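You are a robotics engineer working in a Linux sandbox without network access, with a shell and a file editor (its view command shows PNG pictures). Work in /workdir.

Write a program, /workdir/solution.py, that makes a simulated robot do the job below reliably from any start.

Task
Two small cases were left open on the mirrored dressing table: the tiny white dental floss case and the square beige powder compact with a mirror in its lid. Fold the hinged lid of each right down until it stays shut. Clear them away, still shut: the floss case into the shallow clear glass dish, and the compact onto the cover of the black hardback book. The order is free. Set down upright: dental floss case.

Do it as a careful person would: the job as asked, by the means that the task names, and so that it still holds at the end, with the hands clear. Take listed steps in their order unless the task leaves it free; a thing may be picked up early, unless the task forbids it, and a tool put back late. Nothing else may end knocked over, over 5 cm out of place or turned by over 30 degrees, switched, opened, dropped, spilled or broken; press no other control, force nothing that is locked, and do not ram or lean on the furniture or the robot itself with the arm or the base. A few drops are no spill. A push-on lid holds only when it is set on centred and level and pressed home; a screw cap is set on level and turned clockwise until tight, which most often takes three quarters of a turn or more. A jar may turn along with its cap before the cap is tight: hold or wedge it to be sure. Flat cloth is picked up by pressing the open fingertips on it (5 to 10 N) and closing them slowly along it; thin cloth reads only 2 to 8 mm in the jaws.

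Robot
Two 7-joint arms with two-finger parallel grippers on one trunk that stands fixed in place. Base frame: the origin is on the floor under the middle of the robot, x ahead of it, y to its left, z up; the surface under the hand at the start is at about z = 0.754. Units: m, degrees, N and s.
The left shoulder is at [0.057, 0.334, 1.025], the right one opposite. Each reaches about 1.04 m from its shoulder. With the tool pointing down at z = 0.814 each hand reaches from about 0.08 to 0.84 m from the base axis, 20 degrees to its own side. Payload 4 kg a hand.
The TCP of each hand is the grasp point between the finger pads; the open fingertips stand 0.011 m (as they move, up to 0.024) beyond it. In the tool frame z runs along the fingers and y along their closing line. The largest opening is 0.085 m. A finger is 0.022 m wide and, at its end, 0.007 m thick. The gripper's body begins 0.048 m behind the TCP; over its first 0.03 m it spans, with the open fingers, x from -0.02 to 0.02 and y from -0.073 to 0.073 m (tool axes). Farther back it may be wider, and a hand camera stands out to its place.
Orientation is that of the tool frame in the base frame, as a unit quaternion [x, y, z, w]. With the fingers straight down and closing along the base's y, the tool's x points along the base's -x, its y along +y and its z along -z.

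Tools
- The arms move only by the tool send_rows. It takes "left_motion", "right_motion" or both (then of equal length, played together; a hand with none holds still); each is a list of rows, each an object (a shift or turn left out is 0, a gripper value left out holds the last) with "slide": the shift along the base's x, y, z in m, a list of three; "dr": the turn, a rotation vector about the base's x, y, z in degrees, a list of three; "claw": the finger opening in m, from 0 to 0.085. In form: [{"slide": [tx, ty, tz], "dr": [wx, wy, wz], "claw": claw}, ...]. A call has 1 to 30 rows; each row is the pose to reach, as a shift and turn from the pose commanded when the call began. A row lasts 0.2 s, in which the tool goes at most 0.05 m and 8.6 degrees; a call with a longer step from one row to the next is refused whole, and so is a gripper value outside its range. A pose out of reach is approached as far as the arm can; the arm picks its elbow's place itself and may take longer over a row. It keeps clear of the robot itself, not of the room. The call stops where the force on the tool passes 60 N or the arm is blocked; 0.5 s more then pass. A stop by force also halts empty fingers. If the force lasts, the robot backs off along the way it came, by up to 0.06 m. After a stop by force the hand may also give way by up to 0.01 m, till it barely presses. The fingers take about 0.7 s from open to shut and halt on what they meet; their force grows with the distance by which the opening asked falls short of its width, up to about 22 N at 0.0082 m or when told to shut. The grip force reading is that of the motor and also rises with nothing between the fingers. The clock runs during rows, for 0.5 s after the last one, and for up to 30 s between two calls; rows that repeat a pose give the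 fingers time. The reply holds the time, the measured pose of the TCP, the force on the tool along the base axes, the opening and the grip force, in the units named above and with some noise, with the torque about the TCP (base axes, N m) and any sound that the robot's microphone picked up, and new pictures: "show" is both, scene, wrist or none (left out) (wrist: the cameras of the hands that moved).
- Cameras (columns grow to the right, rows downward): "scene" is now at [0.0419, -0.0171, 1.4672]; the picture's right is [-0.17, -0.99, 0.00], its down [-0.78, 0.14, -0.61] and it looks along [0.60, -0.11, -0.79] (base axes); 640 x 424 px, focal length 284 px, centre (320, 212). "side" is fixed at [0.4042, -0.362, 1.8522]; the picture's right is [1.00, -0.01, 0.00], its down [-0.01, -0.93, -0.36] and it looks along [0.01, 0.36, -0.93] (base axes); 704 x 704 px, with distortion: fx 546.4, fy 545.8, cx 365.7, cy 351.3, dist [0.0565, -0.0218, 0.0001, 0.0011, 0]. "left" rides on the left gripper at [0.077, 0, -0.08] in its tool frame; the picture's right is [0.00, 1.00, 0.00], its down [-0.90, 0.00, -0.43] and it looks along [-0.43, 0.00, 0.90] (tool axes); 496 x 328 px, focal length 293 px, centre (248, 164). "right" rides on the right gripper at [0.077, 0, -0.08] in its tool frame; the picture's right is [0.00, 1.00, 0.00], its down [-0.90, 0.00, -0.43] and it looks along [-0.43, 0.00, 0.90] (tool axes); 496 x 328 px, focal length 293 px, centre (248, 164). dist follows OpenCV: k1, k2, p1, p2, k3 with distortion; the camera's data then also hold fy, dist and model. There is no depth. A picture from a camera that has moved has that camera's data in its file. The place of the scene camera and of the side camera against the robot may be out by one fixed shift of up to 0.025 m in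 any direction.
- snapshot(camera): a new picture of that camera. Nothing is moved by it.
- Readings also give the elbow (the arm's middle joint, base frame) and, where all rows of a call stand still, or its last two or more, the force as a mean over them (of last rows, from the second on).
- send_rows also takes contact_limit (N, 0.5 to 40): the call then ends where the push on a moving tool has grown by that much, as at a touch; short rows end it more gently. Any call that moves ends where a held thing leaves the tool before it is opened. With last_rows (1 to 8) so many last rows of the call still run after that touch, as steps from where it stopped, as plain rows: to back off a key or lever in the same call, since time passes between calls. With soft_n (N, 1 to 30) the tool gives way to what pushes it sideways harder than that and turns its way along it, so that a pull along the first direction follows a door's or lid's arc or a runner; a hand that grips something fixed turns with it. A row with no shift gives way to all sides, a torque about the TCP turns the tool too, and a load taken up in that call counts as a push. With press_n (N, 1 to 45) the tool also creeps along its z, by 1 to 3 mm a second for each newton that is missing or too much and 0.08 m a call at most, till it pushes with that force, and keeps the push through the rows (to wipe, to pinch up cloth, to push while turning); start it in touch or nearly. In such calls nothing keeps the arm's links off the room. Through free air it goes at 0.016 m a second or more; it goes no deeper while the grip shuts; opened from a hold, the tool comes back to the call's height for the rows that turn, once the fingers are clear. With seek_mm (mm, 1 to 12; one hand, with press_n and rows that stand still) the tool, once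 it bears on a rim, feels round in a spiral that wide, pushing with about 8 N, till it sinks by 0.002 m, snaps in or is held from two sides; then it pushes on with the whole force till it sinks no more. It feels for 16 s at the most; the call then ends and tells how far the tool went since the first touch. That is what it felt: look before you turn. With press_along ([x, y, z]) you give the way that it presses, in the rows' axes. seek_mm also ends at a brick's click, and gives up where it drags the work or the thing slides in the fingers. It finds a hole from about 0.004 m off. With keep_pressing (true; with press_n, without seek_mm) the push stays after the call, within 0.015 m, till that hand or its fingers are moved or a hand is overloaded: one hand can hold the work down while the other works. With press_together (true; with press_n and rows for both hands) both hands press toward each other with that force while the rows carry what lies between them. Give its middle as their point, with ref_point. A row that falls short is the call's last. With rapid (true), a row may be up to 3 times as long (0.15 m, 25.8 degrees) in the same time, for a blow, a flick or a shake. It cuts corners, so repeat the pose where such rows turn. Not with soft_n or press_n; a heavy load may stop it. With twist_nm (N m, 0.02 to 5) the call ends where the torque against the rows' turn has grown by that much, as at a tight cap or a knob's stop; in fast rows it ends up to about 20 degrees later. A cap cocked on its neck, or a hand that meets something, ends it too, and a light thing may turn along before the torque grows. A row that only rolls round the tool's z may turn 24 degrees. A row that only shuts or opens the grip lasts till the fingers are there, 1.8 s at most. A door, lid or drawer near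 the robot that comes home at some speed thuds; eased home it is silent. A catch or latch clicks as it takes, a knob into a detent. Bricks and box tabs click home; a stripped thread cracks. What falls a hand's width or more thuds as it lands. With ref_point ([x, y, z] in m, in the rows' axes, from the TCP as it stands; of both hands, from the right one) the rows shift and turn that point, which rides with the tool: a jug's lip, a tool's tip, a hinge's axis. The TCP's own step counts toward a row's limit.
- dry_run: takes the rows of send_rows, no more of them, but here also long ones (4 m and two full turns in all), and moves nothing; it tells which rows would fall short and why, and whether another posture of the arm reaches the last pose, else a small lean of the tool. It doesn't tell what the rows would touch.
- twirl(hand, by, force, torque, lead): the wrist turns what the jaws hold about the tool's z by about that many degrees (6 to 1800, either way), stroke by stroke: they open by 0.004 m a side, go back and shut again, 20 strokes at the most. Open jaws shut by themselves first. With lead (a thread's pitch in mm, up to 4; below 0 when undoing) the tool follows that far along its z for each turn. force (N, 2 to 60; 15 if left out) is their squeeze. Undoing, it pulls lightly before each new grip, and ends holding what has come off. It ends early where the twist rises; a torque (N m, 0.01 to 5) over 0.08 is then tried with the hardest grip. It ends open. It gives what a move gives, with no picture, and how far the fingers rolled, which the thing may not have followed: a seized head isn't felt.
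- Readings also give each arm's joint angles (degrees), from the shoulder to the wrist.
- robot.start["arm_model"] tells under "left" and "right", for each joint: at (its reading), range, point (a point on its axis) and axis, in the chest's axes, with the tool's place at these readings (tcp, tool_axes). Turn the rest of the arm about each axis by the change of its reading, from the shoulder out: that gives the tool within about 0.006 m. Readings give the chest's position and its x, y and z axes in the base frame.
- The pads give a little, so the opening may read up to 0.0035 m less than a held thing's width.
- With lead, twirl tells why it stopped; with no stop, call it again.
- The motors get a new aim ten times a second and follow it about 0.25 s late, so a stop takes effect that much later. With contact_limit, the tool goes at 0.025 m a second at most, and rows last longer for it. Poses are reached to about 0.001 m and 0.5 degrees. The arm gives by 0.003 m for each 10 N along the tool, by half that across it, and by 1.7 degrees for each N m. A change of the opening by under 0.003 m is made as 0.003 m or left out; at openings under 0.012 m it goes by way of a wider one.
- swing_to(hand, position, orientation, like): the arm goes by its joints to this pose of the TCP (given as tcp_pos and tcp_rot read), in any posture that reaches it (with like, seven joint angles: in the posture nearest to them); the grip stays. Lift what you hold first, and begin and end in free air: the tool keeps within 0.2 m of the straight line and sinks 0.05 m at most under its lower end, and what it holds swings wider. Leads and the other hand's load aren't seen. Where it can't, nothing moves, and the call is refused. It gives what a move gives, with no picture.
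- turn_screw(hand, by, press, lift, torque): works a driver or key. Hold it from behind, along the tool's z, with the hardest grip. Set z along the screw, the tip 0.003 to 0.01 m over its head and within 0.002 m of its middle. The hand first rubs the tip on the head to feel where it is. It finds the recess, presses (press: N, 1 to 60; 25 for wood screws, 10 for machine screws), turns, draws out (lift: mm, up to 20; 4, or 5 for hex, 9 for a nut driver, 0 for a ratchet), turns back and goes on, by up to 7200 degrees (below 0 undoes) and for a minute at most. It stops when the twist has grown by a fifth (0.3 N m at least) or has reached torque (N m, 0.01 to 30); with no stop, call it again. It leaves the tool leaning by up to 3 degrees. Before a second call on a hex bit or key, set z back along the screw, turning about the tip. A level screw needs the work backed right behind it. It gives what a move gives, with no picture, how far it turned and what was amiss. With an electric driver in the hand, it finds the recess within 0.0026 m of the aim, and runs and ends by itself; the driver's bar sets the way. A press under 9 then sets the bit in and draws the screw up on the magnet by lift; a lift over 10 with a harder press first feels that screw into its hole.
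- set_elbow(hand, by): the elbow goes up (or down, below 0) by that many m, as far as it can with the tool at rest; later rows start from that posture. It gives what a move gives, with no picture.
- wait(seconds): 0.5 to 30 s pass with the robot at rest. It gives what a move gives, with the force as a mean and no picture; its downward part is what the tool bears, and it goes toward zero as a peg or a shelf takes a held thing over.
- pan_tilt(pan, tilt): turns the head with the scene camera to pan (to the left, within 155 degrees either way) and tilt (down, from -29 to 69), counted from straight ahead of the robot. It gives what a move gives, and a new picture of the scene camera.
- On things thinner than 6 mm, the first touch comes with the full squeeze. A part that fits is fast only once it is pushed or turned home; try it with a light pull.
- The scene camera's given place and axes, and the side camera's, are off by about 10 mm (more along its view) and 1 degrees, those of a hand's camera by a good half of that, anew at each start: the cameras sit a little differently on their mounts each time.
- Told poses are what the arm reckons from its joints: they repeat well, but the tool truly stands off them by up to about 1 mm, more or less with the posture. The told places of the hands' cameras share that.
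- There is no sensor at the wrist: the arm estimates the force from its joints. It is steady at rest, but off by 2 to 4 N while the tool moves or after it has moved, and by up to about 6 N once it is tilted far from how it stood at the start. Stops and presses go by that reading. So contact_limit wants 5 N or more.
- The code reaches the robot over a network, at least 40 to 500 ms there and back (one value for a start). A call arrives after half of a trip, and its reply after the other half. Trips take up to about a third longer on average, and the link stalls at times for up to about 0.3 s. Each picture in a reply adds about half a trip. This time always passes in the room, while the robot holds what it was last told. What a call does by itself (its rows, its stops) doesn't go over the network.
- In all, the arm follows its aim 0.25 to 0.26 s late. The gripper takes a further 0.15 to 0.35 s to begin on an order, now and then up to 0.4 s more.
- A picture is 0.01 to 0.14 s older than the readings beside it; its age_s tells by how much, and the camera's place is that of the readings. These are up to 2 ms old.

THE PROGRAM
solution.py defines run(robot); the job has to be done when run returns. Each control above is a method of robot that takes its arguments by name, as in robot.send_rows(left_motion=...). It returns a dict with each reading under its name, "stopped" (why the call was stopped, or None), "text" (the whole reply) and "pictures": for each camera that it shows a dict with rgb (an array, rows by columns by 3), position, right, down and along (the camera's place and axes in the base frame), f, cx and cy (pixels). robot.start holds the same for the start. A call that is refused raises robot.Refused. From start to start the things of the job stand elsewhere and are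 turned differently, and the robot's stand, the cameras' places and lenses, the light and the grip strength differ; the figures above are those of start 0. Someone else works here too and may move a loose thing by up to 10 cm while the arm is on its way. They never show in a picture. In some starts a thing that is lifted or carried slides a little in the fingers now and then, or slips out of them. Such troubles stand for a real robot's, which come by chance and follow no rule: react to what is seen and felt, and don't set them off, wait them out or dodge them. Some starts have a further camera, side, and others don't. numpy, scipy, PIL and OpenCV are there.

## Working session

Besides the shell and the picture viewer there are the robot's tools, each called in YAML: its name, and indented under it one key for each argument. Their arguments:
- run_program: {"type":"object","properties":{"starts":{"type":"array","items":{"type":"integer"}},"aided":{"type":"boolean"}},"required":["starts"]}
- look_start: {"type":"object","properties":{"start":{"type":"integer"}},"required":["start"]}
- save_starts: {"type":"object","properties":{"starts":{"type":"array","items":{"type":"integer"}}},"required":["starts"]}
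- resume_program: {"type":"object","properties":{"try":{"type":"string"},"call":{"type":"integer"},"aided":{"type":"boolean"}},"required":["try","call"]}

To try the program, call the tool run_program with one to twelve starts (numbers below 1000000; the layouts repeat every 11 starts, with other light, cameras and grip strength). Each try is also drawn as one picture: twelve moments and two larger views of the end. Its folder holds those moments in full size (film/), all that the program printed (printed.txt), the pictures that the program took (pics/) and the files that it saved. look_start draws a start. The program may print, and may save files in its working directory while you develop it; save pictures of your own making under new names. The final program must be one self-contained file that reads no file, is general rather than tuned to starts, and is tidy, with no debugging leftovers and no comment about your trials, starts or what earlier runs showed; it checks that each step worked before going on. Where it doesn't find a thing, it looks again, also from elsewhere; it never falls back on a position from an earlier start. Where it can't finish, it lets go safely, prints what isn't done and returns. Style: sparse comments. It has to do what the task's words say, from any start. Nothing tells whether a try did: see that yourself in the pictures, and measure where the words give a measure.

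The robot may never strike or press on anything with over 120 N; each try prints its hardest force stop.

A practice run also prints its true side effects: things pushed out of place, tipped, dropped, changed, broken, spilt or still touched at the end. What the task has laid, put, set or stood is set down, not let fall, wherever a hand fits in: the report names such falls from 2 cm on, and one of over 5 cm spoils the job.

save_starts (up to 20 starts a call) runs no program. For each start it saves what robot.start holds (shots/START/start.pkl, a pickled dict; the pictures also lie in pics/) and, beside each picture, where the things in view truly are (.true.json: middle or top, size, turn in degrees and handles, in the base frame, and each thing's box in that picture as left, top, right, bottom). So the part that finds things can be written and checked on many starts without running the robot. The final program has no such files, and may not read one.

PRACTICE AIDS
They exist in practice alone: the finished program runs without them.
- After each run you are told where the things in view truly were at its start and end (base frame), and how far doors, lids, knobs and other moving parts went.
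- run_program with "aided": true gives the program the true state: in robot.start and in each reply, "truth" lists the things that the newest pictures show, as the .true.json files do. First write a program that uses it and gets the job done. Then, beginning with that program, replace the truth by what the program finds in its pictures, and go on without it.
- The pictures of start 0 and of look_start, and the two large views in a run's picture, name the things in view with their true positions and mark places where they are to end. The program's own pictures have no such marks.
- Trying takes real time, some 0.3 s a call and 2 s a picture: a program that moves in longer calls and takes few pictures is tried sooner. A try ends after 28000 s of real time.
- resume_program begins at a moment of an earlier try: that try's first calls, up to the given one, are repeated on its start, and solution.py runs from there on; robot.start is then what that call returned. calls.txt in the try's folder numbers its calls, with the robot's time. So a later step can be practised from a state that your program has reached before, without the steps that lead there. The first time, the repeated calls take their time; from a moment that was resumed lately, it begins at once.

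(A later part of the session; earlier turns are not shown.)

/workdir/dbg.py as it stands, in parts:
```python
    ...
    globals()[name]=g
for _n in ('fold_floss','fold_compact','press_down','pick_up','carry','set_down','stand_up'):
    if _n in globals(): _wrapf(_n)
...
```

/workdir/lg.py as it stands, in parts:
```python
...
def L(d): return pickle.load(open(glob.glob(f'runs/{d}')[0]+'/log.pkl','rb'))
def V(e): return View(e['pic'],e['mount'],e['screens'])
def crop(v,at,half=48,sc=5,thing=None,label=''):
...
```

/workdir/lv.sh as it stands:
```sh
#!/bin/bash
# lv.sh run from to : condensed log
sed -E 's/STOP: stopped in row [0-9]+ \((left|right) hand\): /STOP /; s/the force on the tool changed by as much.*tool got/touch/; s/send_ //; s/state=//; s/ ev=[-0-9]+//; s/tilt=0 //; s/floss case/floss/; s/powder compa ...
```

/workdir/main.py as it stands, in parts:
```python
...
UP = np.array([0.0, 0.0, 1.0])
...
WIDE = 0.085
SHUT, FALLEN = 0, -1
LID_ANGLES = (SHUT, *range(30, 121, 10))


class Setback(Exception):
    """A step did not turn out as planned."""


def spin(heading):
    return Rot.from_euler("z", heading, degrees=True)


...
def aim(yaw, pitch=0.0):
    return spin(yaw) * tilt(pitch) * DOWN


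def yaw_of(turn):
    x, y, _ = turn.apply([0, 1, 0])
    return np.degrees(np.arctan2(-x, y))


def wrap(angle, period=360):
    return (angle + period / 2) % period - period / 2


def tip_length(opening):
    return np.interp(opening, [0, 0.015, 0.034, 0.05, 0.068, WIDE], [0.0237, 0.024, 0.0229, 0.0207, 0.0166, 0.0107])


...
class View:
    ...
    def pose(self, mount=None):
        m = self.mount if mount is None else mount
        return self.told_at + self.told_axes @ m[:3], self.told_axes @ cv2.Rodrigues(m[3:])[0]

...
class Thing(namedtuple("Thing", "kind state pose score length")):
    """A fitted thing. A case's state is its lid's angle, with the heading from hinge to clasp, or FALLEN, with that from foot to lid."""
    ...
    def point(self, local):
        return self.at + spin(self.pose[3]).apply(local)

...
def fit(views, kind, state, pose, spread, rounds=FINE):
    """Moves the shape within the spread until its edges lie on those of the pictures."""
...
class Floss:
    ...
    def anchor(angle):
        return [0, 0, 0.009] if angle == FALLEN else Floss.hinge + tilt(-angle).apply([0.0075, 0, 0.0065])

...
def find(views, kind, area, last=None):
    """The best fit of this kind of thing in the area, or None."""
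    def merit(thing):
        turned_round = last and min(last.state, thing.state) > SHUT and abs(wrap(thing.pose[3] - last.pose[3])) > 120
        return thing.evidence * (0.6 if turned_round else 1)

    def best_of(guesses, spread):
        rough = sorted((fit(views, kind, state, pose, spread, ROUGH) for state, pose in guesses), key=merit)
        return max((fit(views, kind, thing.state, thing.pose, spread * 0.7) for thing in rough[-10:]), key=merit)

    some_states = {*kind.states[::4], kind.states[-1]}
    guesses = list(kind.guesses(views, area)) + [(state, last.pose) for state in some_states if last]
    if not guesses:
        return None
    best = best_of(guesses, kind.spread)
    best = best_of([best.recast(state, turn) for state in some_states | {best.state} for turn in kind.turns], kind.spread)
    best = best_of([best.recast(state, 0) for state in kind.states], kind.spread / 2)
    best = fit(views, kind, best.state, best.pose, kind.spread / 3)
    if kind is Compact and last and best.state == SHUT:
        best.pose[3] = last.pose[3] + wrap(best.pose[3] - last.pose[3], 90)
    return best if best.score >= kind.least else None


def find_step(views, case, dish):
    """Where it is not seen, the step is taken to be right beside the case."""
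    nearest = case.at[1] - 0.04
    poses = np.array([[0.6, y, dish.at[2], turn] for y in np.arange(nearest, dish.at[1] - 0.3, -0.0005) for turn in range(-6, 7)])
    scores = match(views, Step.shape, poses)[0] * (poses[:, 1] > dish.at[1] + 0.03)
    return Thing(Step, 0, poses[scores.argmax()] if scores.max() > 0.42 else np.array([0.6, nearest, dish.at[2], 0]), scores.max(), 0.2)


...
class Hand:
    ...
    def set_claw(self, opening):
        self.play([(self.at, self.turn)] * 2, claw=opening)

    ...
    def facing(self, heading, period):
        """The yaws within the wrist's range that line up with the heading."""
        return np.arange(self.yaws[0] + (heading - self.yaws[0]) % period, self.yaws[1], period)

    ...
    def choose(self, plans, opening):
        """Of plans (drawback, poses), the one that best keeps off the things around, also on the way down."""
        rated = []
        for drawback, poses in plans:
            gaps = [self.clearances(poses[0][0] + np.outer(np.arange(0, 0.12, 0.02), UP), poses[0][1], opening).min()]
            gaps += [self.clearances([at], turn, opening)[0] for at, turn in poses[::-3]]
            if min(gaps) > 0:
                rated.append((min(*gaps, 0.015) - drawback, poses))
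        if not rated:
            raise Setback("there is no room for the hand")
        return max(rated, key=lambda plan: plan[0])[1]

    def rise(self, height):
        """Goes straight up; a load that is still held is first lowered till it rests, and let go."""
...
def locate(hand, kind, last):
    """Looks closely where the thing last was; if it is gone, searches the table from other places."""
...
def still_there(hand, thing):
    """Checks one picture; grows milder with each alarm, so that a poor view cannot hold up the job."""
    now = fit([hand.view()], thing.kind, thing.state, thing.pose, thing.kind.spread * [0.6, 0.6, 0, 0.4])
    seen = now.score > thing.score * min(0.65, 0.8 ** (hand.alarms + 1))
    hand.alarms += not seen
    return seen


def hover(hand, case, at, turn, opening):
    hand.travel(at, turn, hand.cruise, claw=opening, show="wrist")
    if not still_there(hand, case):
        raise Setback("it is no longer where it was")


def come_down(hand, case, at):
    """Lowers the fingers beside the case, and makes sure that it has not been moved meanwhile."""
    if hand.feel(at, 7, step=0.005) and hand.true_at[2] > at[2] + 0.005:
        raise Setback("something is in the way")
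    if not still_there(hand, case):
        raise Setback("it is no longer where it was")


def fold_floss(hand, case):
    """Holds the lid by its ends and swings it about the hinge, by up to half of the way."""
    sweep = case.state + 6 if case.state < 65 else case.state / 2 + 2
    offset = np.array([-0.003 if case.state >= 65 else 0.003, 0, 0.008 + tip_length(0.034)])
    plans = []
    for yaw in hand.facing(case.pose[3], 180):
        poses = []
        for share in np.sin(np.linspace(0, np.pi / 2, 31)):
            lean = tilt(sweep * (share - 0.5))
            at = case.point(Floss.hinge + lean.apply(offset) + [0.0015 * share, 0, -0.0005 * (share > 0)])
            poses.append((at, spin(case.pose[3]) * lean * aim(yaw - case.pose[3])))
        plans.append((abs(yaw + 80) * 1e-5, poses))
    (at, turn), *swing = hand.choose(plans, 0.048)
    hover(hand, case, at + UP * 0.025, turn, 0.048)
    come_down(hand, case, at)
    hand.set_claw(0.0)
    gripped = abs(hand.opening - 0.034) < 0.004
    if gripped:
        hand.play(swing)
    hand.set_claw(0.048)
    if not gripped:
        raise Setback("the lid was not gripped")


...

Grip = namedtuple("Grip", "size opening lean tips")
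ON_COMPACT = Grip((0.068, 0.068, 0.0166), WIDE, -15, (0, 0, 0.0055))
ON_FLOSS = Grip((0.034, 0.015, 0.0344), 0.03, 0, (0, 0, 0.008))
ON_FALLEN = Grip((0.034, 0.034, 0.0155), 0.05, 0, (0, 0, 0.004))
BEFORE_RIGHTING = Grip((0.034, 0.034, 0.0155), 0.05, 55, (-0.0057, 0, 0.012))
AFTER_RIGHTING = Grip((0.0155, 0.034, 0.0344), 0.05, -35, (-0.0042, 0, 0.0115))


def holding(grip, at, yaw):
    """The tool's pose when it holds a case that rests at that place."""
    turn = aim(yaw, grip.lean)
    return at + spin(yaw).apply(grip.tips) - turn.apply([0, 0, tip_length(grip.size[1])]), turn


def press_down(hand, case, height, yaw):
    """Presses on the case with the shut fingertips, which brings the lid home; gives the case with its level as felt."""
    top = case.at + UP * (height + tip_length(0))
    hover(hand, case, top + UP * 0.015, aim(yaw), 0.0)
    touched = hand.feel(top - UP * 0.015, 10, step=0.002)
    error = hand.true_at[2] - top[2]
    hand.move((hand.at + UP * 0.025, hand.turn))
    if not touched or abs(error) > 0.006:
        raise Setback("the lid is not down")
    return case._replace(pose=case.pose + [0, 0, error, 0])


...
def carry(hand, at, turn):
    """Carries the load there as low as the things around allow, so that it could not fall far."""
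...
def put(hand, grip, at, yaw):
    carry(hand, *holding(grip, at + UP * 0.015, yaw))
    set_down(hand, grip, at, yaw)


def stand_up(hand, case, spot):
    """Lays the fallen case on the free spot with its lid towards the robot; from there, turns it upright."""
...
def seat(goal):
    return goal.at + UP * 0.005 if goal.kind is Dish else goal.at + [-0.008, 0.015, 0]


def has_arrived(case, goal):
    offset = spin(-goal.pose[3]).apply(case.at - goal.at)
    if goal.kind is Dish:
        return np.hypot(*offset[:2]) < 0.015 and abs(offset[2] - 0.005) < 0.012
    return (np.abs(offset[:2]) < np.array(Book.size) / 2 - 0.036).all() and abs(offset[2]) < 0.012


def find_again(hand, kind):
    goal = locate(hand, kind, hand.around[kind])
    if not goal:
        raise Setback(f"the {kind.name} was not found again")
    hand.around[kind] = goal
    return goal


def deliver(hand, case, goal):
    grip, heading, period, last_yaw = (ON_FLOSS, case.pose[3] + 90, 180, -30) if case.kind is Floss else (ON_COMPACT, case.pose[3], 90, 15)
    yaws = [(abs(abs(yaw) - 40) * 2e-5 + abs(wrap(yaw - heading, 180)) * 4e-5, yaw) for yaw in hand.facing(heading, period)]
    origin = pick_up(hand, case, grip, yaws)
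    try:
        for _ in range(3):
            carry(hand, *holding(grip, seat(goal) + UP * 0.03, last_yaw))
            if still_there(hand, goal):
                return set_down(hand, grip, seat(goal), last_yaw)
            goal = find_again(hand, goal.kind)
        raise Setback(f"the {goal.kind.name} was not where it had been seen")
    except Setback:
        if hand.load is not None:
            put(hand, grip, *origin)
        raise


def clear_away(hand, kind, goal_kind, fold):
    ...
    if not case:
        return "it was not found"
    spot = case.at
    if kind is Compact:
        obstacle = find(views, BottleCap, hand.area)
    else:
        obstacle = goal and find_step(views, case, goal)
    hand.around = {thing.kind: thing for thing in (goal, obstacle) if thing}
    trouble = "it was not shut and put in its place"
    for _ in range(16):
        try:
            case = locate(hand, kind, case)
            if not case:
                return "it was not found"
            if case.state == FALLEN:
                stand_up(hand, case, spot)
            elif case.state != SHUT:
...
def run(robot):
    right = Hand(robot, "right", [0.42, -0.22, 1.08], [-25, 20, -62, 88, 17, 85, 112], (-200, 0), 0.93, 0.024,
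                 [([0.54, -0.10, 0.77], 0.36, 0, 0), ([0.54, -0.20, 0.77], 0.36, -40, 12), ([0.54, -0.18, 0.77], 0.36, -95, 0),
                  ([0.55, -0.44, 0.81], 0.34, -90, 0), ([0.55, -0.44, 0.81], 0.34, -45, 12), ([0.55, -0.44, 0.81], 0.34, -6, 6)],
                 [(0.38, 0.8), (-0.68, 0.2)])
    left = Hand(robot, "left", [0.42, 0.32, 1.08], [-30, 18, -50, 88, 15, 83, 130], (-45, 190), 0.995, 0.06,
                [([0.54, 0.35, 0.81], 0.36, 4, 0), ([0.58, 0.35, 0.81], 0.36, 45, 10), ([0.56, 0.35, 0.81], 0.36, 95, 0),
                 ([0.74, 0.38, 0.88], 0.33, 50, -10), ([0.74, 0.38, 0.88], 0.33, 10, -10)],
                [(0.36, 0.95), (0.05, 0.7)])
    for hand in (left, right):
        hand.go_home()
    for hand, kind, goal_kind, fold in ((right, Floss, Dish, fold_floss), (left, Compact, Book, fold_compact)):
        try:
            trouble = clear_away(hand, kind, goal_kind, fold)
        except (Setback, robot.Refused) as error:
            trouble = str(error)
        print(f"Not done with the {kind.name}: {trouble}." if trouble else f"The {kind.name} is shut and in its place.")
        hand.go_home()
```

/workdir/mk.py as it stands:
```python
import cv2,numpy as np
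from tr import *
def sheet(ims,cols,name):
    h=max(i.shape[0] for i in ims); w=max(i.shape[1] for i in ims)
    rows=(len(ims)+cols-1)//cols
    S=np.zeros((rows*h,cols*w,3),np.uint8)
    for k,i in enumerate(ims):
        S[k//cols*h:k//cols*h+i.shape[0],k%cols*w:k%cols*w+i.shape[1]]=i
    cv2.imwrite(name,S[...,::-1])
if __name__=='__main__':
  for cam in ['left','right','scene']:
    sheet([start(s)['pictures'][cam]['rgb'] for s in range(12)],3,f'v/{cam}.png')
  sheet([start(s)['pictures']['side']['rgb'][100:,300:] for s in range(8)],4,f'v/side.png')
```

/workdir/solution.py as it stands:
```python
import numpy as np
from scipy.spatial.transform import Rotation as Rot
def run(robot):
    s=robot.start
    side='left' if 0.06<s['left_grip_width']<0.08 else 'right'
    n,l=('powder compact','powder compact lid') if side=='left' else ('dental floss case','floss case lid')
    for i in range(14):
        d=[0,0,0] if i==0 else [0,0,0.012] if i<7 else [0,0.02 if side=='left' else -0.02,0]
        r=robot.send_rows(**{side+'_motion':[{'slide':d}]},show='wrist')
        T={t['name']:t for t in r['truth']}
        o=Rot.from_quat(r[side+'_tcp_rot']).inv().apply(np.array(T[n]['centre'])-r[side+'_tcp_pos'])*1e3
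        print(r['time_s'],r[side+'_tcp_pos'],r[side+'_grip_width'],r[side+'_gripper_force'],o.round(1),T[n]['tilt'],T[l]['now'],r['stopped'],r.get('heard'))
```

resume_program:
  try: "014_start102"
  call: 43
  aided: true

```text
start 102: the program ran to its end; ended at 144 s after 14 calls; force stops 0; side effects: floss case is still touched; floss lid is still touched; picture: runs/015_start102/film.png
truly, at the start (base frame, m): floss case lid middle [0.559, -0.046, 0.781], turned to 100.7 degrees (shut 0.0, open 115.0); powder compact lid middle [0.536, 0.415, 0.845], turned to 100.0 degrees (shut 0.0, open 125.0); dental floss case middle [0.566, -0.061, 0.767], turned 25.0 degrees; crystal dish middle [0.663, -0.348, 0.816], turned -5.0 degrees; powder compact middle [0.508, 0.448, 0.805], turned 131.0 degrees; black hardback book middle [0.787, 0.439, 0.878], turned 180.0 degrees; bottle cap middle [0.636, 0.38, 0.932], turned -150.0 degrees; splash mask bottle middle [0.636, 0.38, 0.867], turned -150.0 degrees; jar lid middle [0.666, 0.418, 0.829], turned -90.0 degrees; small glass jar middle [0.666, 0.418, 0.816], turned -90.0 degrees; jar lid middle [0.649, 0.21, 0.774], turned -90.0 degrees; torn-off sachet strip middle [0.607, -0.014, 0.754], its own corners [[0.654, 0.006, 0.754], [0.549, -0.012, 0.754], [0.547, -0.035, 0.754], [0.67, -0.013, 0.754]], 100% lying open; torn mask sachet middle [0.57, 0.105, 0.758], its own corners [[0.64, 0.04, 0.757], [0.644, 0.165, 0.757], [0.503, 0.169, 0.76], [0.498, 0.045, 0.759]], 100% lying open; black jar middle [0.649, 0.21, 0.766], turned -90.0 degrees; used backing paper middle [0.594, 0.101, 0.763], its own corners [[0.531, 0.143, 0.764], [0.545, 0.145, 0.764], [0.583, 0.049, 0.765], [0.568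, 0.047, 0.761]], 58% lying open; gold beaded ring middle [0.74, 0.212, 0.837], turned 180.0 degrees
truly, at the end (base frame, m): floss case lid middle [0.566, -0.204, 0.855], turned to -0.0 degrees (shut 0.0, open 115.0); powder compact lid middle [0.536, 0.415, 0.845], turned to 100.0 degrees (shut 0.0, open 125.0); dental floss case middle [0.566, -0.204, 0.839], turned 25.0 degrees; crystal dish middle [0.663, -0.348, 0.816], turned -5.0 degrees; powder compact middle [0.508, 0.448, 0.805], turned 131.0 degrees; black hardback book middle [0.787, 0.439, 0.878], turned 180.0 degrees; wooden incense holder middle [0.712, -0.147, 0.763], turned -177.0 degrees; torn-off sachet strip middle [0.607, -0.014, 0.754], its own corners [[0.654, 0.006, 0.754], [0.549, -0.012, 0.754], [0.547, -0.035, 0.754], [0.67, -0.013, 0.754]], 100% lying open; small porcelain jug middle [0.78, -0.238, 0.795], turned -172.0 degrees; dressing table top right drawer middle [0.608, -0.397, 0.689], slid to 0.0 (shut 0.0, open 0.273); bottle cap middle [0.636, 0.38, 0.932], turned -150.0 degrees; small picture frame middle [0.683, -0.473, 0.856], turned -121.0 degrees; lower mask half middle [0.761, -0.029, 0.755], its own corners [[0.725, 0.029, 0.755], [0.714, -0.078, 0.755], [0.789, -0.139, 0.755], [0.812, 0.073, 0.755]], 100% lying open; certificate frame middle [0.799, -0.397, 0.903], turned -96.0 degrees; dressing table wide drawer middle [0.619, 0.023, 0.662], slid to 0.0 (shut 0.0, open 0.257); splash mask bottle middle [0.636, 0.38, 0.867], turned -150.0 degrees
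truly, parts that move: floss case lid turns from 0 (shut) to 115 (open) degrees: 100.7 at the start, -0 to 101.1 on the way, -0 at the end; powder compact lid turns from 0 (shut) to 125 (open) degrees: 100 at the start, 100 to 100 on the way, 100 at the end; dressing table top right drawer slides from 0 (shut) to 273 (open) mm: 0 at the start, 0 to 0 on the way, 0 at the end; dressing table wide drawer slides from 0 (shut) to 257 (open) mm: 0 at the start, 0 to 0 on the way, 0 at the end
128.0 [0.5652, -0.0654, 0.7853] 0.0147 26.8 [ 1.8  0.4 17.3] 0 -0.0 None None
129.3 [0.5648, -0.0654, 0.7969] 0.0147 26.5 [ 1.2  0.1 17.9] 0 -0.0 None None
130.4 [0.5652, -0.0654, 0.8092] 0.0147 26.6 [ 1.8  0.4 18.2] 0 -0.0 None None
131.6 [0.5653, -0.0652, 0.8209] 0.0147 26.6 [ 2.  -0.4 17.9] 0 -0.0 None None
132.8 [0.5655, -0.0653, 0.8336] 0.0147 27.0 [ 1.5  0.3 17.6] 0 -0.0 None None
134.0 [0.565, -0.0651, 0.8459] 0.0147 26.3 [ 1.8  0.7 17.9] 0 -0.0 None None
135.2 [0.5649, -0.0653, 0.8574] 0.0147 26.8 [ 1.1  0.2 18.4] 0 -0.0 None None
136.3 [0.5647, -0.0842, 0.8574] 0.0147 27.0 [ 1.2  0.4 17.4] 0 -0.0 None None
137.7 [0.5652, -0.1053, 0.8575] 0.0147 26.9 [ 1.7  0.5 17.5] 0 -0.0 None None
139.0 [0.5657, -0.1253, 0.8578] 0.0147 26.7 [ 1.3  0.3 17.8] 0 -0.0 None None
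140.3 [0.5653, -0.1452, 0.8575] 0.0147 26.6 [ 1.6  0.5 17.5] 0 -0.0 None None
141.8 [0.5646, -0.165, 0.8574] 0.0147 27.1 [ 1.7 -0.3 18.4] 0 -0.0 None None
142.9 [0.5653, -0.1852, 0.8577] 0.0147 27.0 [ 2.  -0.4 17.7] 0 -0.0 None None
144.1 [0.5648, -0.2047, 0.8567] 0.0147 26.7 [ 1.3 -0.1 17.7] 0 -0.0 None None
```

```bash
cd /workdir && python - <<'EOF'
from lg import *
import re
for d in sorted(glob.glob('runs/014_*')):
    E=L(d[5:]); vs=[V(e) for e in E[:6]]
    T=E[5]['truth']
    c=Thing(Floss,100,np.array([*T['dental floss case']['centre'],0]),1,1); g=Thing(Dish,0,np.array([*T['crystal dish']['centre'][:2],.8,0]),1,1)
    s=find_step(vs,c,g); print(d,s.pose.round(3),round(s.score,2),'shift y',T.get('splash mask bottle',{}).get('centre'), 'dish',g.at)
EOF
grep -n "" runs/014_start102/calls.txt | sed -n 42,45p; ls runs/014_start102/pics | head -3
```

```text
runs/014_start100 [ 0.6   -0.327  0.8    0.   ] 0.57 shift y [0.636, 0.33, 0.867] dish [ 0.509 -0.394  0.8  ]
runs/014_start101 [ 0.6   -0.329  0.8    0.   ] 0.63 shift y [0.636, 0.33, 0.867] dish [ 0.577 -0.376  0.8  ]
runs/014_start102 [ 0.6  -0.28  0.8   0.  ] 0.54 shift y [0.636, 0.38, 0.867] dish [ 0.663 -0.348  0.8  ]
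runs/014_start103 [ 0.6  -0.33  0.8   0.  ] 0.66 shift y [0.586, 0.33, 0.867] dish [ 0.524 -0.379  0.8  ]
runs/014_start104 [ 0.6   -0.329  0.8    0.   ] 0.65 shift y [0.636, 0.33, 0.867] dish [ 0.524 -0.432  0.8  ]
runs/014_start105 [ 0.6   -0.144  0.8    0.   ] 0.4 shift y [0.586, 0.33, 0.867] dish [ 0.498 -0.436  0.8  ]
42:42 124.9 s send_rows
43:43 127.0 s send_rows
44:44 134.3 s send_rows
45:45 136.5 s send_rows
000_left.json
000_left.png
000_right.json
```

```bash
cd /workdir && cat > exp2.py <<'EOF'

def run(robot):
    hand = Hand(robot, "right", [0.42, -0.22, 1.08], [], (-200, 0), 0.93, 0.024, [], [])
    hand.around={Dish:Thing(Dish,0,np.array([0.6621,-0.349,0.7985,0]),.25,1),Step:Thing(Step,0,np.array([.6,-.28,.7985,0]),.5,1)}
    grip=ON_FLOSS; yaw=yaw_of(hand.turn); c=hand.at-holding(grip,np.zeros(3),yaw)[0]
    corners = np.array(list(product((-0.5, 0.5), (-0.5, 0.5), (0, 1)))) * grip.size
    local = hand.turn.inv().apply(c + spin(yaw).apply(corners) - hand.at)
    hand.load = np.array([local.min(0), local.max(0)])
    play=hand.play
    def p(poses,**o):
        print(len(poses),[q[0].round(3).tolist() for q in poses])
        for i in range(0,len(poses),CH):
            play(poses[i:i+CH],show='wrist'); r=hand.reply; side='right'; n,l='dental floss case','floss case lid'
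            T={t['name']:t for t in r['truth']}
            o=Rot.from_quat(r[side+'_tcp_rot']).inv().apply(np.array(T[n]['centre'])-r[side+'_tcp_pos'])*1e3
            print(r['time_s'],r[side+'_tcp_pos'],r[side+'_grip_width'],r[side+'_gripper_force'],o.round(1),T[n]['tilt'],T[l]['now'],T.get('crystal dish',{}).get('centre'),r['stopped'],r.get('heard'))
        return True
    hand.play=p
    carry(hand,*holding(grip,seat(hand.around[Dish])+UP*.03,-30))
CH=5
EOF
cat main.py exp2.py > solution.py
```

```text
(no output)
```

resume_program:
  try: "014_start102"
  call: 43
  aided: true

```text
start 102: the program ran to its end; ended at 140 s after 6 calls; force stops 0; side effects: floss case is still touched; floss lid is still touched; picture: runs/016_start102/film.png
truly, at the start (base frame, m): floss case lid middle [0.559, -0.046, 0.781], turned to 100.7 degrees (shut 0.0, open 115.0); powder compact lid middle [0.536, 0.415, 0.845], turned to 100.0 degrees (shut 0.0, open 125.0); dental floss case middle [0.566, -0.061, 0.767], turned 25.0 degrees; crystal dish middle [0.663, -0.348, 0.816], turned -5.0 degrees; powder compact middle [0.508, 0.448, 0.805], turned 131.0 degrees; black hardback book middle [0.787, 0.439, 0.878], turned 180.0 degrees; bottle cap middle [0.636, 0.38, 0.932], turned -150.0 degrees; splash mask bottle middle [0.636, 0.38, 0.867], turned -150.0 degrees; jar lid middle [0.666, 0.418, 0.829], turned -90.0 degrees; small glass jar middle [0.666, 0.418, 0.816], turned -90.0 degrees; jar lid middle [0.649, 0.21, 0.774], turned -90.0 degrees; torn-off sachet strip middle [0.607, -0.014, 0.754], its own corners [[0.654, 0.006, 0.754], [0.549, -0.012, 0.754], [0.547, -0.035, 0.754], [0.67, -0.013, 0.754]], 100% lying open; torn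 mask sachet middle [0.57, 0.105, 0.758], its own corners [[0.64, 0.04, 0.757], [0.644, 0.165, 0.757], [0.503, 0.169, 0.76], [0.498, 0.045, 0.759]], 100% lying open; black jar middle [0.649, 0.21, 0.766], turned -90.0 degrees; used backing paper middle [0.594, 0.101, 0.763], its own corners [[0.531, 0.143, 0.764], [0.545, 0.145, 0.764], [0.583, 0.049, 0.765], [0.568, 0.047, 0.761]], 58% lying open; gold beaded ring middle [0.74, 0.212, 0.837], turned 180.0 degrees
truly, at the end (base frame, m): floss case lid middle [0.661, -0.347, 0.874], turned to 0.0 degrees (shut 0.0, open 115.0); powder compact lid middle [0.536, 0.415, 0.845], turned to 100.0 degrees (shut 0.0, open 125.0); dental floss case middle [0.661, -0.348, 0.858], turned 150.0 degrees; crystal dish middle [0.663, -0.348, 0.816], turned -5.0 degrees; powder compact middle [0.508, 0.448, 0.805], turned 131.0 degrees; black hardback book middle [0.787, 0.439, 0.878], turned 180.0 degrees; small picture frame middle [0.683, -0.473, 0.856], turned -121.0 degrees; certificate frame middle [0.799, -0.397, 0.903], turned -96.0 degrees; small porcelain jug middle [0.78, -0.238, 0.795], turned -172.0 degrees; dressing table top right drawer middle [0.608, -0.397, 0.689], slid to 0.0 (shut 0.0, open 0.273); wooden incense holder middle [0.712, -0.147, 0.763], turned -177.0 degrees; bottle cap middle [0.636, 0.38, 0.932], turned -150.0 degrees; splash mask bottle middle [0.636, 0.38, 0.867], turned -150.0 degrees; lower mask half middle [0.761, -0.029, 0.755], its own corners [[0.725, 0.029, 0.755], [0.714, -0.078, 0.755], [0.789, -0.139, 0.755], [0.812, 0.073, 0.755]], 100% lying open; dressing table second right drawer middle [0.607, -0.397, 0.527], slid to 0.0 (shut 0.0, open 0.273); torn-off sachet strip middle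 [0.607, -0.014, 0.754], its own corners [[0.654, 0.006, 0.754], [0.549, -0.012, 0.754], [0.547, -0.035, 0.754], [0.67, -0.013, 0.754]], 100% lying open
truly, parts that move: floss case lid turns from 0 (shut) to 115 (open) degrees: 100.7 at the start, -0 to 100.7 on the way, 0 at the end; powder compact lid turns from 0 (shut) to 125 (open) degrees: 100 at the start, 100 to 100 on the way, 100 at the end; dressing table wide drawer slides from 0 (shut) to 257 (open) mm: 0 at the start, 0 to 0 on the way, 0 at the end; dressing table top right drawer slides from 0 (shut) to 273 (open) mm: 0 at the start, 0 to 0 on the way, 0 at the end; dressing table second right drawer slides from 0 (shut) to 273 (open) mm: 0 at the start, 0 to 0 on the way, 0 at the end
30 [[0.565, -0.065, 0.809], [0.569, -0.076, 0.809], [0.573, -0.087, 0.809], [0.576, -0.098, 0.809], [0.58, -0.109, 0.809], [0.584, -0.12, 0.809], [0.588, -0.131, 0.809], [0.591, -0.142, 0.809], [0.595, -0.153, 0.809], [0.599, -0.164, 0.809], [0.602, -0.174, 0.809], [0.606, -0.185, 0.809], [0.61, -0.196, 0.809], [0.614, -0.207, 0.809], [0.617, -0.218, 0.809], [0.621, -0.229, 0.809], [0.623, -0.234, 0.827], [0.625, -0.24, 0.845], [0.629, -0.251, 0.85], [0.632, -0.262, 0.85], [0.634, -0.267, 0.865], [0.636, -0.273, 0.88], [0.64, -0.284, 0.88], [0.643, -0.294, 0.88], [0.647, -0.305, 0.88], [0.651, -0.316, 0.88], [0.655, -0.327, 0.88], [0.658, -0.338, 0.88], [0.662, -0.349, 0.875], [0.662, -0.349, 0.875]]
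129.4 [0.5805, -0.1089, 0.8095] 0.0147 26.8 [ 1.7  0.5 17.5] 0 -0.0 [0.663, -0.348, 0.816] None None
131.4 [0.599, -0.164, 0.8091] 0.0147 26.9 [ 2.2  0.2 18.1] 0 -0.0 [0.663, -0.348, 0.816] None None
133.4 [0.6177, -0.2174, 0.8087] 0.0147 27.2 [ 1.4  0.3 17.7] 0 -0.0 [0.663, -0.348, 0.816] None None
135.5 [0.6321, -0.2618, 0.8506] 0.0147 26.5 [ 1.7  0.6 17.6] 0 -0.0 [0.663, -0.348, 0.816] None None
137.5 [0.647, -0.3056, 0.88] 0.0147 26.7 [ 1.9  0.3 17. ] 1 0.0 [0.663, -0.348, 0.816] None None
139.5 [0.6623, -0.3483, 0.8753] 0.0147 27.2 [ 1.3 -0.4 17.3] 1 0.0 [0.663, -0.348, 0.816] None None
```

```bash
cd /workdir && sed -i 's/^CH=5/CH=16/' exp2.py && cat main.py exp2.py > solution.py
```

```text
(no output)
```

resume_program:
  try: "014_start102"
  call: 43
  aided: true

```text
start 102: the program ran to its end; ended at 136 s after 2 calls; force stops 0; side effects: incense boat was pushed out of place; crystal dish was pushed out of place; floss lid is still touched; picture: runs/017_start102/film.png
truly, at the start (base frame, m): floss case lid middle [0.559, -0.046, 0.781], turned to 100.7 degrees (shut 0.0, open 115.0); powder compact lid middle [0.536, 0.415, 0.845], turned to 100.0 degrees (shut 0.0, open 125.0); dental floss case middle [0.566, -0.061, 0.767], turned 25.0 degrees; crystal dish middle [0.663, -0.348, 0.816], turned -5.0 degrees; powder compact middle [0.508, 0.448, 0.805], turned 131.0 degrees; black hardback book middle [0.787, 0.439, 0.878], turned 180.0 degrees; bottle cap middle [0.636, 0.38, 0.932], turned -150.0 degrees; splash mask bottle middle [0.636, 0.38, 0.867], turned -150.0 degrees; jar lid middle [0.666, 0.418, 0.829], turned -90.0 degrees; small glass jar middle [0.666, 0.418, 0.816], turned -90.0 degrees; jar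 lid middle [0.649, 0.21, 0.774], turned -90.0 degrees; torn-off sachet strip middle [0.607, -0.014, 0.754], its own corners [[0.654, 0.006, 0.754], [0.549, -0.012, 0.754], [0.547, -0.035, 0.754], [0.67, -0.013, 0.754]], 100% lying open; torn mask sachet middle [0.57, 0.105, 0.758], its own corners [[0.64, 0.04, 0.757], [0.644, 0.165, 0.757], [0.503, 0.169, 0.76], [0.498, 0.045, 0.759]], 100% lying open; black jar middle [0.649, 0.21, 0.766], turned -90.0 degrees; used backing paper middle [0.594, 0.101, 0.763], its own corners [[0.531, 0.143, 0.764], [0.545, 0.145, 0.764], [0.583, 0.049, 0.765], [0.568, 0.047, 0.761]], 58% lying open; gold beaded ring middle [0.74, 0.212, 0.837], turned 180.0 degrees
truly, at the end (base frame, m): floss case lid middle [0.658, -0.347, 0.847], turned to 0.0 degrees (shut 0.0, open 115.0); powder compact lid middle [0.536, 0.415, 0.845], turned to 100.0 degrees (shut 0.0, open 125.0); dental floss case middle [0.659, -0.346, 0.832], turned 150.0 degrees; crystal dish middle [0.698, -0.394, 0.816], turned 9.0 degrees; powder compact middle [0.508, 0.448, 0.805], turned 131.0 degrees; black hardback book middle [0.787, 0.439, 0.878], turned 180.0 degrees; small picture frame middle [0.681, -0.479, 0.856], turned -119.0 degrees; certificate frame middle [0.799, -0.397, 0.903], turned -96.0 degrees; small porcelain jug middle [0.78, -0.238, 0.795], turned -172.0 degrees; dressing table top right drawer middle [0.608, -0.397, 0.689], slid to 0.0 (shut 0.0, open 0.273); wooden incense holder middle [0.737, -0.18, 0.763], turned -143.0 degrees; bottle cap middle [0.636, 0.38, 0.932], turned -150.0 degrees; splash mask bottle middle [0.636, 0.38, 0.867], turned -150.0 degrees; dressing table second right drawer middle [0.607, -0.397, 0.527],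 slid to 0.0 (shut 0.0, open 0.273); lower mask half middle [0.763, -0.029, 0.755], its own corners [[0.725, 0.028, 0.755], [0.717, -0.08, 0.755], [0.794, -0.138, 0.755], [0.81, 0.074, 0.755]], 100% lying open; torn-off sachet strip middle [0.607, -0.014, 0.754], its own corners [[0.654, 0.006, 0.754], [0.549, -0.012, 0.754], [0.547, -0.035, 0.754], [0.67, -0.013, 0.754]], 100% lying open
truly, parts that move: floss case lid turns from 0 (shut) to 115 (open) degrees: 100.7 at the start, -0 to 100.7 on the way, 0 at the end; powder compact lid turns from 0 (shut) to 125 (open) degrees: 100 at the start, 100 to 100 on the way, 100 at the end; dressing table wide drawer slides from 0 (shut) to 257 (open) mm: 0 at the start, 0 to 0 on the way, 0 at the end; dressing table top right drawer slides from 0 (shut) to 273 (open) mm: 0 at the start, 0 to 0 on the way, 0 at the end; dressing table second right drawer slides from 0 (shut) to 273 (open) mm: 0 at the start, 0 to 0 on the way, 0 at the end
30 [[0.565, -0.065, 0.809], [0.569, -0.076, 0.809], [0.573, -0.087, 0.809], [0.576, -0.098, 0.809], [0.58, -0.109, 0.809], [0.584, -0.12, 0.809], [0.588, -0.131, 0.809], [0.591, -0.142, 0.809], [0.595, -0.153, 0.809], [0.599, -0.164, 0.809], [0.602, -0.174, 0.809], [0.606, -0.185, 0.809], [0.61, -0.196, 0.809], [0.614, -0.207, 0.809], [0.617, -0.218, 0.809], [0.621, -0.229, 0.809], [0.623, -0.234, 0.827], [0.625, -0.24, 0.845], [0.629, -0.251, 0.85], [0.632, -0.262, 0.85], [0.634, -0.267, 0.865], [0.636, -0.273, 0.88], [0.64, -0.284, 0.88], [0.643, -0.294, 0.88], [0.647, -0.305, 0.88], [0.651, -0.316, 0.88], [0.655, -0.327, 0.88], [0.658, -0.338, 0.88], [0.662, -0.349, 0.875], [0.662, -0.349, 0.875]]
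131.6 [0.6208, -0.2292, 0.8092] 0.0147 26.8 [ 4.1 -0.3 42.2] 0 -0.0 [0.663, -0.348, 0.816] None None
135.4 [0.6622, -0.349, 0.8749] 0.0143 26.9 [ 4.3  1.2 42.9] 2 0.0 [0.698, -0.394, 0.816] None thud
```

```bash
cd /workdir && python - <<'EOF'
from lg import *
E=L('014_start102')
for idx in ([41,42,43],[56,57,58]):
    vs=[V(E[i]) for i in idx]
    for st in (0,10,20,30):
        for h in (60,240):
            t=fit(vs,Floss,st,[.692,-.393,.805,h],Floss.spread); print(idx[0],st,h,t.pose.round(4),round(t.score,2),round(t.evidence*1e3,1))
ims=[crop(V(E[i]),[.692,-.393,.82],48,4) for i in (41,42,43,56,57,58)]
sheet(ims,3,'v/a.png')
print(E[0]['truth'].get('wooden incense holder'),E[5]['truth'].get('small porcelain jug'),E[5]['truth'].get('certificate frame'),E[5]['truth'].get('small picture frame'))
EOF
grep -h "FIND floss.*state=0.*z=\[0.80" runs/014_start10[0145]/log.txt | cut -c1-150; ./lv.sh 014_start103 0 100 | grep -v '  #'
```

```text
41 0 60 [ 0.6918 -0.3962  0.805  51.6823] 0.25 2.8
41 0 240 [  0.6918  -0.3962   0.805  231.6823] 0.25 2.8
41 10 60 [ 0.6924 -0.3941  0.8055 57.5134] 0.32 7.4
41 10 240 [  0.6922  -0.397    0.8023 229.925 ] 0.24 3.4
41 20 60 [ 0.6926 -0.3935  0.8051 58.8252] 0.39 14.5
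41 20 240 [  0.6906  -0.3976   0.8028 224.1657] 0.18 1.3
41 30 60 [ 0.694  -0.3936  0.8021 59.2842] 0.24 3.5
41 30 240 [  0.6892  -0.3947   0.8114 229.5561] 0.13 0.6
56 0 60 [ 0.6916 -0.3977  0.8039 58.2164] 0.26 3.2
56 0 240 [  0.6916  -0.3977   0.8039 238.2164] 0.26 3.2
56 10 60 [ 0.6925 -0.395   0.8052 59.7405] 0.34 9.6
56 10 240 [  0.6936  -0.3978   0.8004 233.0255] 0.23 3.1
56 20 60 [ 0.6926 -0.3934  0.8052 60.7156] 0.4 14.5
56 20 240 [  0.6877  -0.3956   0.8122 238.4603] 0.17 1.1
56 30 60 [ 0.694  -0.3925  0.8036 61.2416] 0.25 3.8
56 30 240 [  0.6898  -0.3998   0.8023 229.0151] 0.14 0.8
{'name': 'wooden incense holder', 'centre': [0.712, -0.147, 0.763], 'size': [0.253, 0.034, 0.017], 'yaw': -177.0, 'tilt': 2, 'foot_top_z': [0.754, 0.772]} {'name': 'small porcelain jug', 'centre': [0.78, -0.238, 0.795], 'size': [0.071, 0.06, 0.082], 'yaw': -172.0, 'tilt': 0, 'foot_top_z': [0.754, 0.836]} {'name': 'certificate frame', 'centre': [0.799, -0.397, 0.903], 'size': [0.161, 0.114, 0.206], 'yaw': -96.0, 'tilt': 0, 'foot_top_z': [0.8, 1.006]} {'name': 'small picture frame', 'centre': [0.683, -0.473, 0.856], 'size': [0.078, 0.099, 0.112], 'yaw': -121.0, 'tilt': 0, 'foot_top_z': [0.8, 0.912]}
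 128.3 FIND floss case [25, 26, 27] state=0 [0.5067, -0.3932, 0.805] h=-120.5 sc=0.56 ev=26 | true [0.507, -0.394, 0.818] h=-120 tilt=0 z=[0.805, 0.83
 134.4 FIND floss case [25, 26, 27] state=0 [0.5768, -0.3786, 0.8069] h=59.6 sc=0.47 ev=16 | true [0.577, -0.378, 0.818] h=-120 tilt=0 z=[0.805, 0.832
 132.7 FIND floss case [25, 26, 27] state=0 [0.5239, -0.4329, 0.8042] h=59.5 sc=0.55 ev=26 | true [0.524, -0.433, 0.818] h=-121 tilt=0 z=[0.805, 0.832
 163.7 FIND floss case [30, 31, 32] state=0 [0.497, -0.4387, 0.8051] h=-119.7 sc=0.55 ev=24 | true [0.498, -0.438, 0.818] h=-120 tilt=0 z=[0.805, 0.83
  18.8 FIND floss [0, 1, 2, 3, 4, 5] 100 [0.467, -0.2249, 0.7559] h=-13.0 sc=0.49 | true [0.468, -0.224, 0.767] h=-14 z=[0.754, 0.781] lid=100.7
  18.8 FIND glass dish [0, 1, 2, 3, 4, 5] 0 [0.5227, -0.3797, 0.8009] h=0.0 sc=0.24 | true [0.524, -0.379, 0.816] h=40 z=[0.8, 0.831] lid=None
  35.0 FIND glass dish [6, 7, 8] 0 [0.5229, -0.3791, 0.7989] h=0.0 sc=0.25 | true [0.524, -0.379, 0.816] h=40 z=[0.8, 0.831] lid=None
  44.4 FIND floss [9, 10, 11] 100 [0.4667, -0.2248, 0.7559] h=-13.7 sc=0.56 | true [0.468, -0.224, 0.767] h=-14 z=[0.754, 0.781] lid=100.7
  44.4 >> fold_floss
  48.6 CHECK floss 12 False 100 [0.4634, -0.2287, 0.7559] h=-8.9 sc=0.06 shift [-3.2, -3.9, 0.0, 4.8] | true [0.515, -0.266, 0.767] h=-31 z=[0.754, 0.781] lid=103.3
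  48.6 !! fold_floss it is no longer where it was
  56.0 FIND floss [13, 14, 15] 100 [0.5323, -0.2833, 0.7551] h=-37.3 sc=0.44 | true [0.534, -0.283, 0.767] h=-37 z=[0.754, 0.781] lid=103.3
  63.3 FIND floss [16, 17, 18] 100 [0.5327, -0.2833, 0.7552] h=-36.8 sc=0.48 | true [0.534, -0.283, 0.767] h=-37 z=[0.754, 0.781] lid=103.3
  63.3 >> fold_floss
  63.3 !! fold_floss there is no room for the hand
  70.1 FIND floss [19, 20, 21] 100 [0.5328, -0.2834, 0.7549] h=-37.1 sc=0.53 | true [0.534, -0.283, 0.767] h=-37 z=[0.754, 0.781] lid=103.3
  70.1 >> fold_floss
  70.1 !! fold_floss there is no room for the hand
  77.0 FIND floss [22, 23, 24] 100 [0.5329, -0.2834, 0.7547] h=-37.0 sc=0.52 | true [0.534, -0.283, 0.767] h=-37 z=[0.754, 0.781] lid=103.3
  77.0 >> fold_floss
  77.0 !! fold_floss there is no room for the hand
  83.8 FIND floss [25, 26, 27] 100 [0.5326, -0.2835, 0.7554] h=-37.1 sc=0.52 | true [0.534, -0.283, 0.767] h=-37 z=[0.754, 0.781] lid=103.3
  83.8 >> fold_floss
  83.8 !! fold_floss there is no room for the hand
  90.4 FIND floss [28, 29, 30] 100 [0.5326, -0.2834, 0.7551] h=-37.1 sc=0.52 | true [0.534, -0.283, 0.767] h=-37 z=[0.754, 0.781] lid=103.3
  90.4 >> fold_floss
  90.4 !! fold_floss there is no room for the hand
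  97.2 FIND floss [31, 32, 33] 100 [0.5327, -0.2835, 0.7545] h=-37.0 sc=0.50 | true [0.534, -0.283, 0.767] h=-37 z=[0.754, 0.781] lid=103.3
  97.2 >> fold_floss
  97.2 !! fold_floss there is no room for the hand
```

View /workdir/v/a.png

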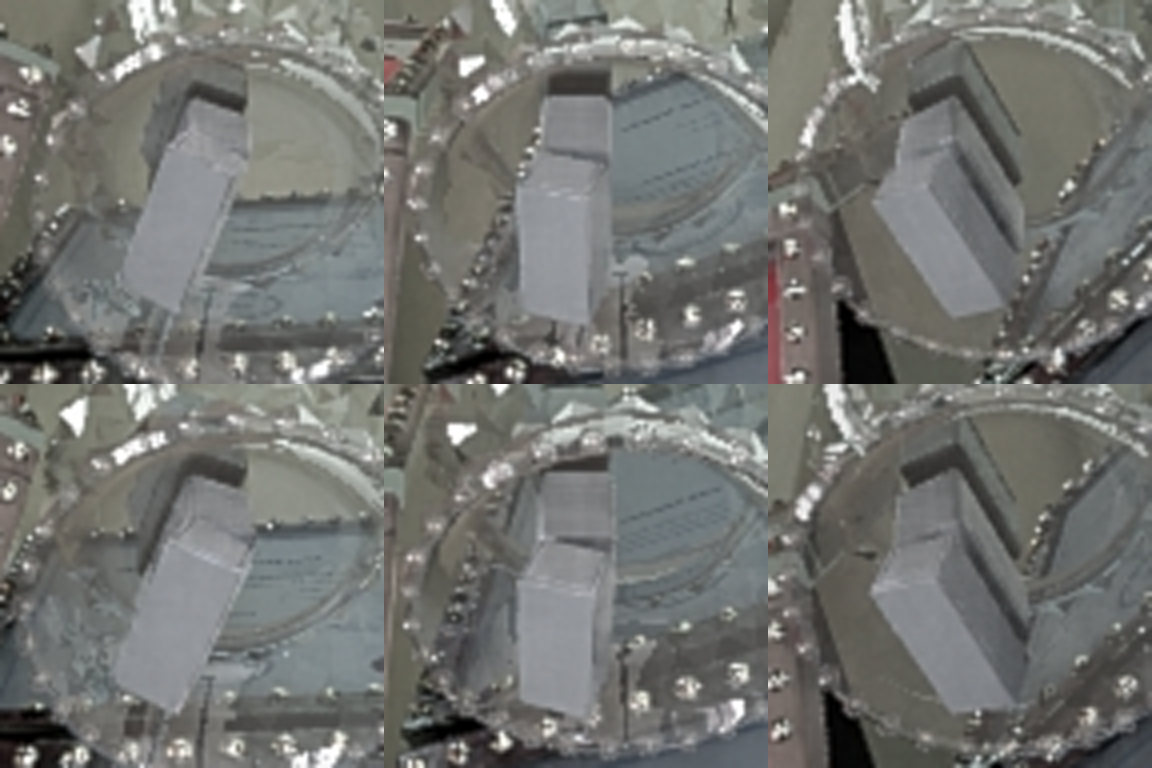

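```bash
cd /workdir && python - <<'EOF'
s=open('main.py').read()
def rep(a,b):
    global s
    assert s.count(a)==1,(a,s.count(a))
    s=s.replace(a,b)
rep('''SHUT, FALLEN = 0, -1
LID_ANGLES = (SHUT, *range(30, 121, 10))
''','''FALLEN, SHUT, AJAR = -1, 0, 20
LID_ANGLES = tuple(range(0, 121, 10))
''')
rep('''    """A step did not turn out as planned."""
''','''    """A step did not turn out as planned."""


class NoRoom(Setback):
    """The hand would touch something else."""
''')
rep('''raise Setback("there is no room for the hand")''','''raise NoRoom("there is no room for the hand")''')
rep('''        turned_round = last and min(last.state, thing.state) > SHUT and abs(wrap(thing.pose[3] - last.pose[3])) > 120
        return thing.evidence * (0.6 if turned_round else 1)
''','''        turned_round = last and min(last.state, thing.state) > AJAR and abs(wrap(thing.pose[3] - last.pose[3])) > 120
        return thing.evidence * (0.6 if turned_round or SHUT < thing.state <= AJAR else 1)
''')
rep('''    some_states = {*kind.states[::4], kind.states[-1]}
''','''    some_states = {FALLEN, SHUT, AJAR, 60, 100} & set(kind.states)
''')
rep('''def fold_floss(hand, case):
''','''def work_floss(hand, case, plans, opening, widths):
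    """Grips the case at the first pose of the best plan, goes through the others and lets go."""
    (at, turn), *poses = hand.choose(plans, opening)
    hover(hand, case, at + UP * 0.025, turn, opening)
    come_down(hand, case, at)
    hand.set_claw(0.0)
    gripped = widths[0] < hand.opening < widths[1]
    if gripped:
        hand.play(poses)
    hand.set_claw(opening)
    if not gripped:
        raise Setback("it was not gripped")


def fold_floss(hand, case):
''')
rep('''    (at, turn), *swing = hand.choose(plans, 0.048)
    hover(hand, case, at + UP * 0.025, turn, 0.048)
    come_down(hand, case, at)
    hand.set_claw(0.0)
    gripped = abs(hand.opening - 0.034) < 0.004
    if gripped:
        hand.play(swing)
    hand.set_claw(0.048)
    if not gripped:
        raise Setback("the lid was not gripped")
''','''    work_floss(hand, case, plans, 0.048, (0.03, 0.038))


def make_room(hand, case):
    """Takes the floss case by its top, askew if need be, and draws it along the table away from the step."""
    period, most, opening = (180, 15, 0.046) if case.state > AJAR else (90, 40, 0.056)
    plans = []
    for yaw, skew, lean in product(hand.facing(case.pose[3], period), np.linspace(-most, most, 5), (0, -15, 15, -30, 30)):
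        turn = aim(yaw + skew, lean)
        at = case.point(Floss.anchor(case.state)) + UP * 0.005 * abs(np.sin(np.radians(lean))) - turn.apply([0, 0, tip_length(0.034)])
        plans.append(((abs(skew) + abs(lean)) * 1e-4, [(at + [0, shift, 0], turn) for shift in np.arange(0, 0.05, 0.004)]))
    work_floss(hand, case, plans, opening, (0.01, 0.05))
''')
rep('''Grip = namedtuple("Grip", "size opening lean tips")
ON_COMPACT = Grip((0.068, 0.068, 0.0166), WIDE, -15, (0, 0, 0.0055))
ON_FLOSS = Grip((0.034, 0.015, 0.0344), 0.03, 0, (0, 0, 0.008))
ON_FALLEN = Grip((0.034, 0.034, 0.0155), 0.05, 0, (0, 0, 0.004))
BEFORE_RIGHTING = Grip((0.034, 0.034, 0.0155), 0.05, 55, (-0.0057, 0, 0.012))
AFTER_RIGHTING = Grip((0.0155, 0.034, 0.0344), 0.05, -35, (-0.0042, 0, 0.0115))
''','''# sag: how much lower the case may hang, should it slide in the fingers.
Grip = namedtuple("Grip", "size opening lean tips sag")
ON_COMPACT = Grip((0.068, 0.068, 0.0166), WIDE, -15, (0, 0, 0.0055), 0.033)
ON_FLOSS = Grip((0.034, 0.015, 0.0344), 0.03, 0, (0, 0, 0.008), 0.02)
ON_FALLEN = Grip((0.034, 0.034, 0.0155), 0.05, 0, (0, 0, 0.004), 0.01)
BEFORE_RIGHTING = Grip((0.034, 0.034, 0.0155), 0.05, 55, (-0.0065, 0, 0.012), 0)
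AFTER_RIGHTING = Grip((0.0155, 0.034, 0.0344), 0.05, -35, (-0.0042, 0, 0.0107), 0)
''')
rep('''    return case._replace(pose=case.pose + [0, 0, error, 0])
''','''    return case._replace(state=min(case.state, SHUT), pose=case.pose + [0, 0, error, 0])
''')
rep('''    corners = np.array(list(product((-0.5, 0.5), (-0.5, 0.5), (0, 1)))) * grip.size
''','''    corners = np.array(list(product((-0.5, 0.5), (-0.5, 0.5), (-grip.sag / grip.size[2], 1)))) * grip.size
''')
rep('''    carry(hand, *holding(grip, at + UP * 0.015, yaw))
''','''    carry(hand, *holding(grip, at + UP * (0.015 + grip.sag), yaw))
''')
rep('''carry(hand, *holding(grip, seat(goal) + UP * 0.03, last_yaw))''','''carry(hand, *holding(grip, seat(goal) + UP * (0.02 + grip.sag), last_yaw))''')
rep('''abs(wrap(yaw - heading, 180)) * 4e-5, yaw)''','''abs(wrap(yaw - heading, 180)) * 1e-4, yaw)''')
a=s.index('    trouble = "it was not shut and put in its place"'); b=s.index('def run(robot):')
s=s[:a]+'''    trouble, placed, pressed, cramped = "it was not shut and put in its place", False, False, False
    for _ in range(20):
        try:
            case, goal = locate(hand, kind, case), hand.around.get(goal_kind)
            if not case:
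                return "it was not found"
            arrived = placed and has_arrived(case, goal)
            if cramped:
                cramped = False
                make_room(hand, case)
            elif case.state == FALLEN:
                stand_up(hand, case, spot)
            elif case.state > AJAR:
                fold(hand, case)
            elif not goal:
                press_down(hand, case, kind.height, hand.outward * 30)
                return f"the {goal_kind.name} was not found"
            elif not arrived:
                placed = pressed = False
                deliver(hand, case, goal)
                placed = True
            elif not pressed or case.state != SHUT:
                press_down(hand, case, kind.height, hand.outward * 30)
                pressed = True
            elif still_there(hand, goal):
                return None
            else:
                find_again(hand, goal_kind)
        except Setback as setback:
            trouble, cramped = str(setback), kind is Floss and isinstance(setback, NoRoom)
        if hand.held_at is not None:
            case, hand.held_at = case._replace(pose=np.array([*hand.held_at - UP * 0.03, case.pose[3]])), None
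        hand.rise(hand.cruise)
    return trouble


'''+s[b:]
rep('(-200, 0), 0.93, 0.024,','(-200, 0), 0.93, 0.05,')
rep('(-45, 190), 0.995, 0.06,','(-45, 190), 0.995, 0.085,')
open('main.py','w').write(s)
EOF
sed -i "s/'set_down','stand_up')/'set_down','stand_up','make_room')/" dbg.py; cat main.py dbg.py > solution.py
(python t_log.py f '014_*' '013_*' '012_start[15]' > /tmp/f.txt &  python t_log.py p '014_*' '013_*' '012_start[235]' > /tmp/p.txt; wait); wc -l /tmp/f.txt /tmp/p.txt; grep -h BAD /tmp/f.txt /tmp/p.txt; grep -h start102 /tmp/f.txt /tmp/p.txt
```

```text
  56 /tmp/f.txt
  44 /tmp/p.txt
 100 total
014_start102 p 84 3 10 0 0.44 [-1.4 -0.8  4.8 -0.6] 2.9s BAD
014_start102 f 0 6 101 100 0.40 [ 0.  -1.1  0.1  0.7] 4.1s 
014_start102 f 9 3 101 100 0.55 [-0.4 -1.  -0.4  0.1] 1.4s 
014_start102 f 14 3 52 50 0.51 [-0.9  0.   0.1 -0.1] 1.4s 
014_start102 f 19 3 0 0 0.62 [-0.5 -0.9 -0.3 -0.4] 1.5s 
014_start102 f 41 3 18 20 0.39 [ 0.8 -0.6 -0.1 -0.9] 1.5s 
014_start102 f 44 6 18 20 0.34 [ 0.4 -0.4  0.1 -0.3] 3.7s 
014_start102 f 50 6 18 20 0.33 [ 0.5 -0.7 -0.7  1.3] 3.7s 
014_start102 f 56 3 18 20 0.40 [ 0.6 -0.4  0.3  0.9] 1.6s 
014_start102 p 65 5 100 100 0.51 [ 1.3  0.2 -1.2 -0.3] 9.3s 
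014_start102 p 73 3 100 100 0.54 [ 1.4 -0.1 -0.6 -0.5] 4.2s 
014_start102 p 78 3 0 0 0.53 [ 1.5  0.1 -1.4 -0.6] 3.9s 
014_start102 p 84 3 10 0 0.44 [-1.4 -0.8  4.8 -0.6] 2.9s BAD
```

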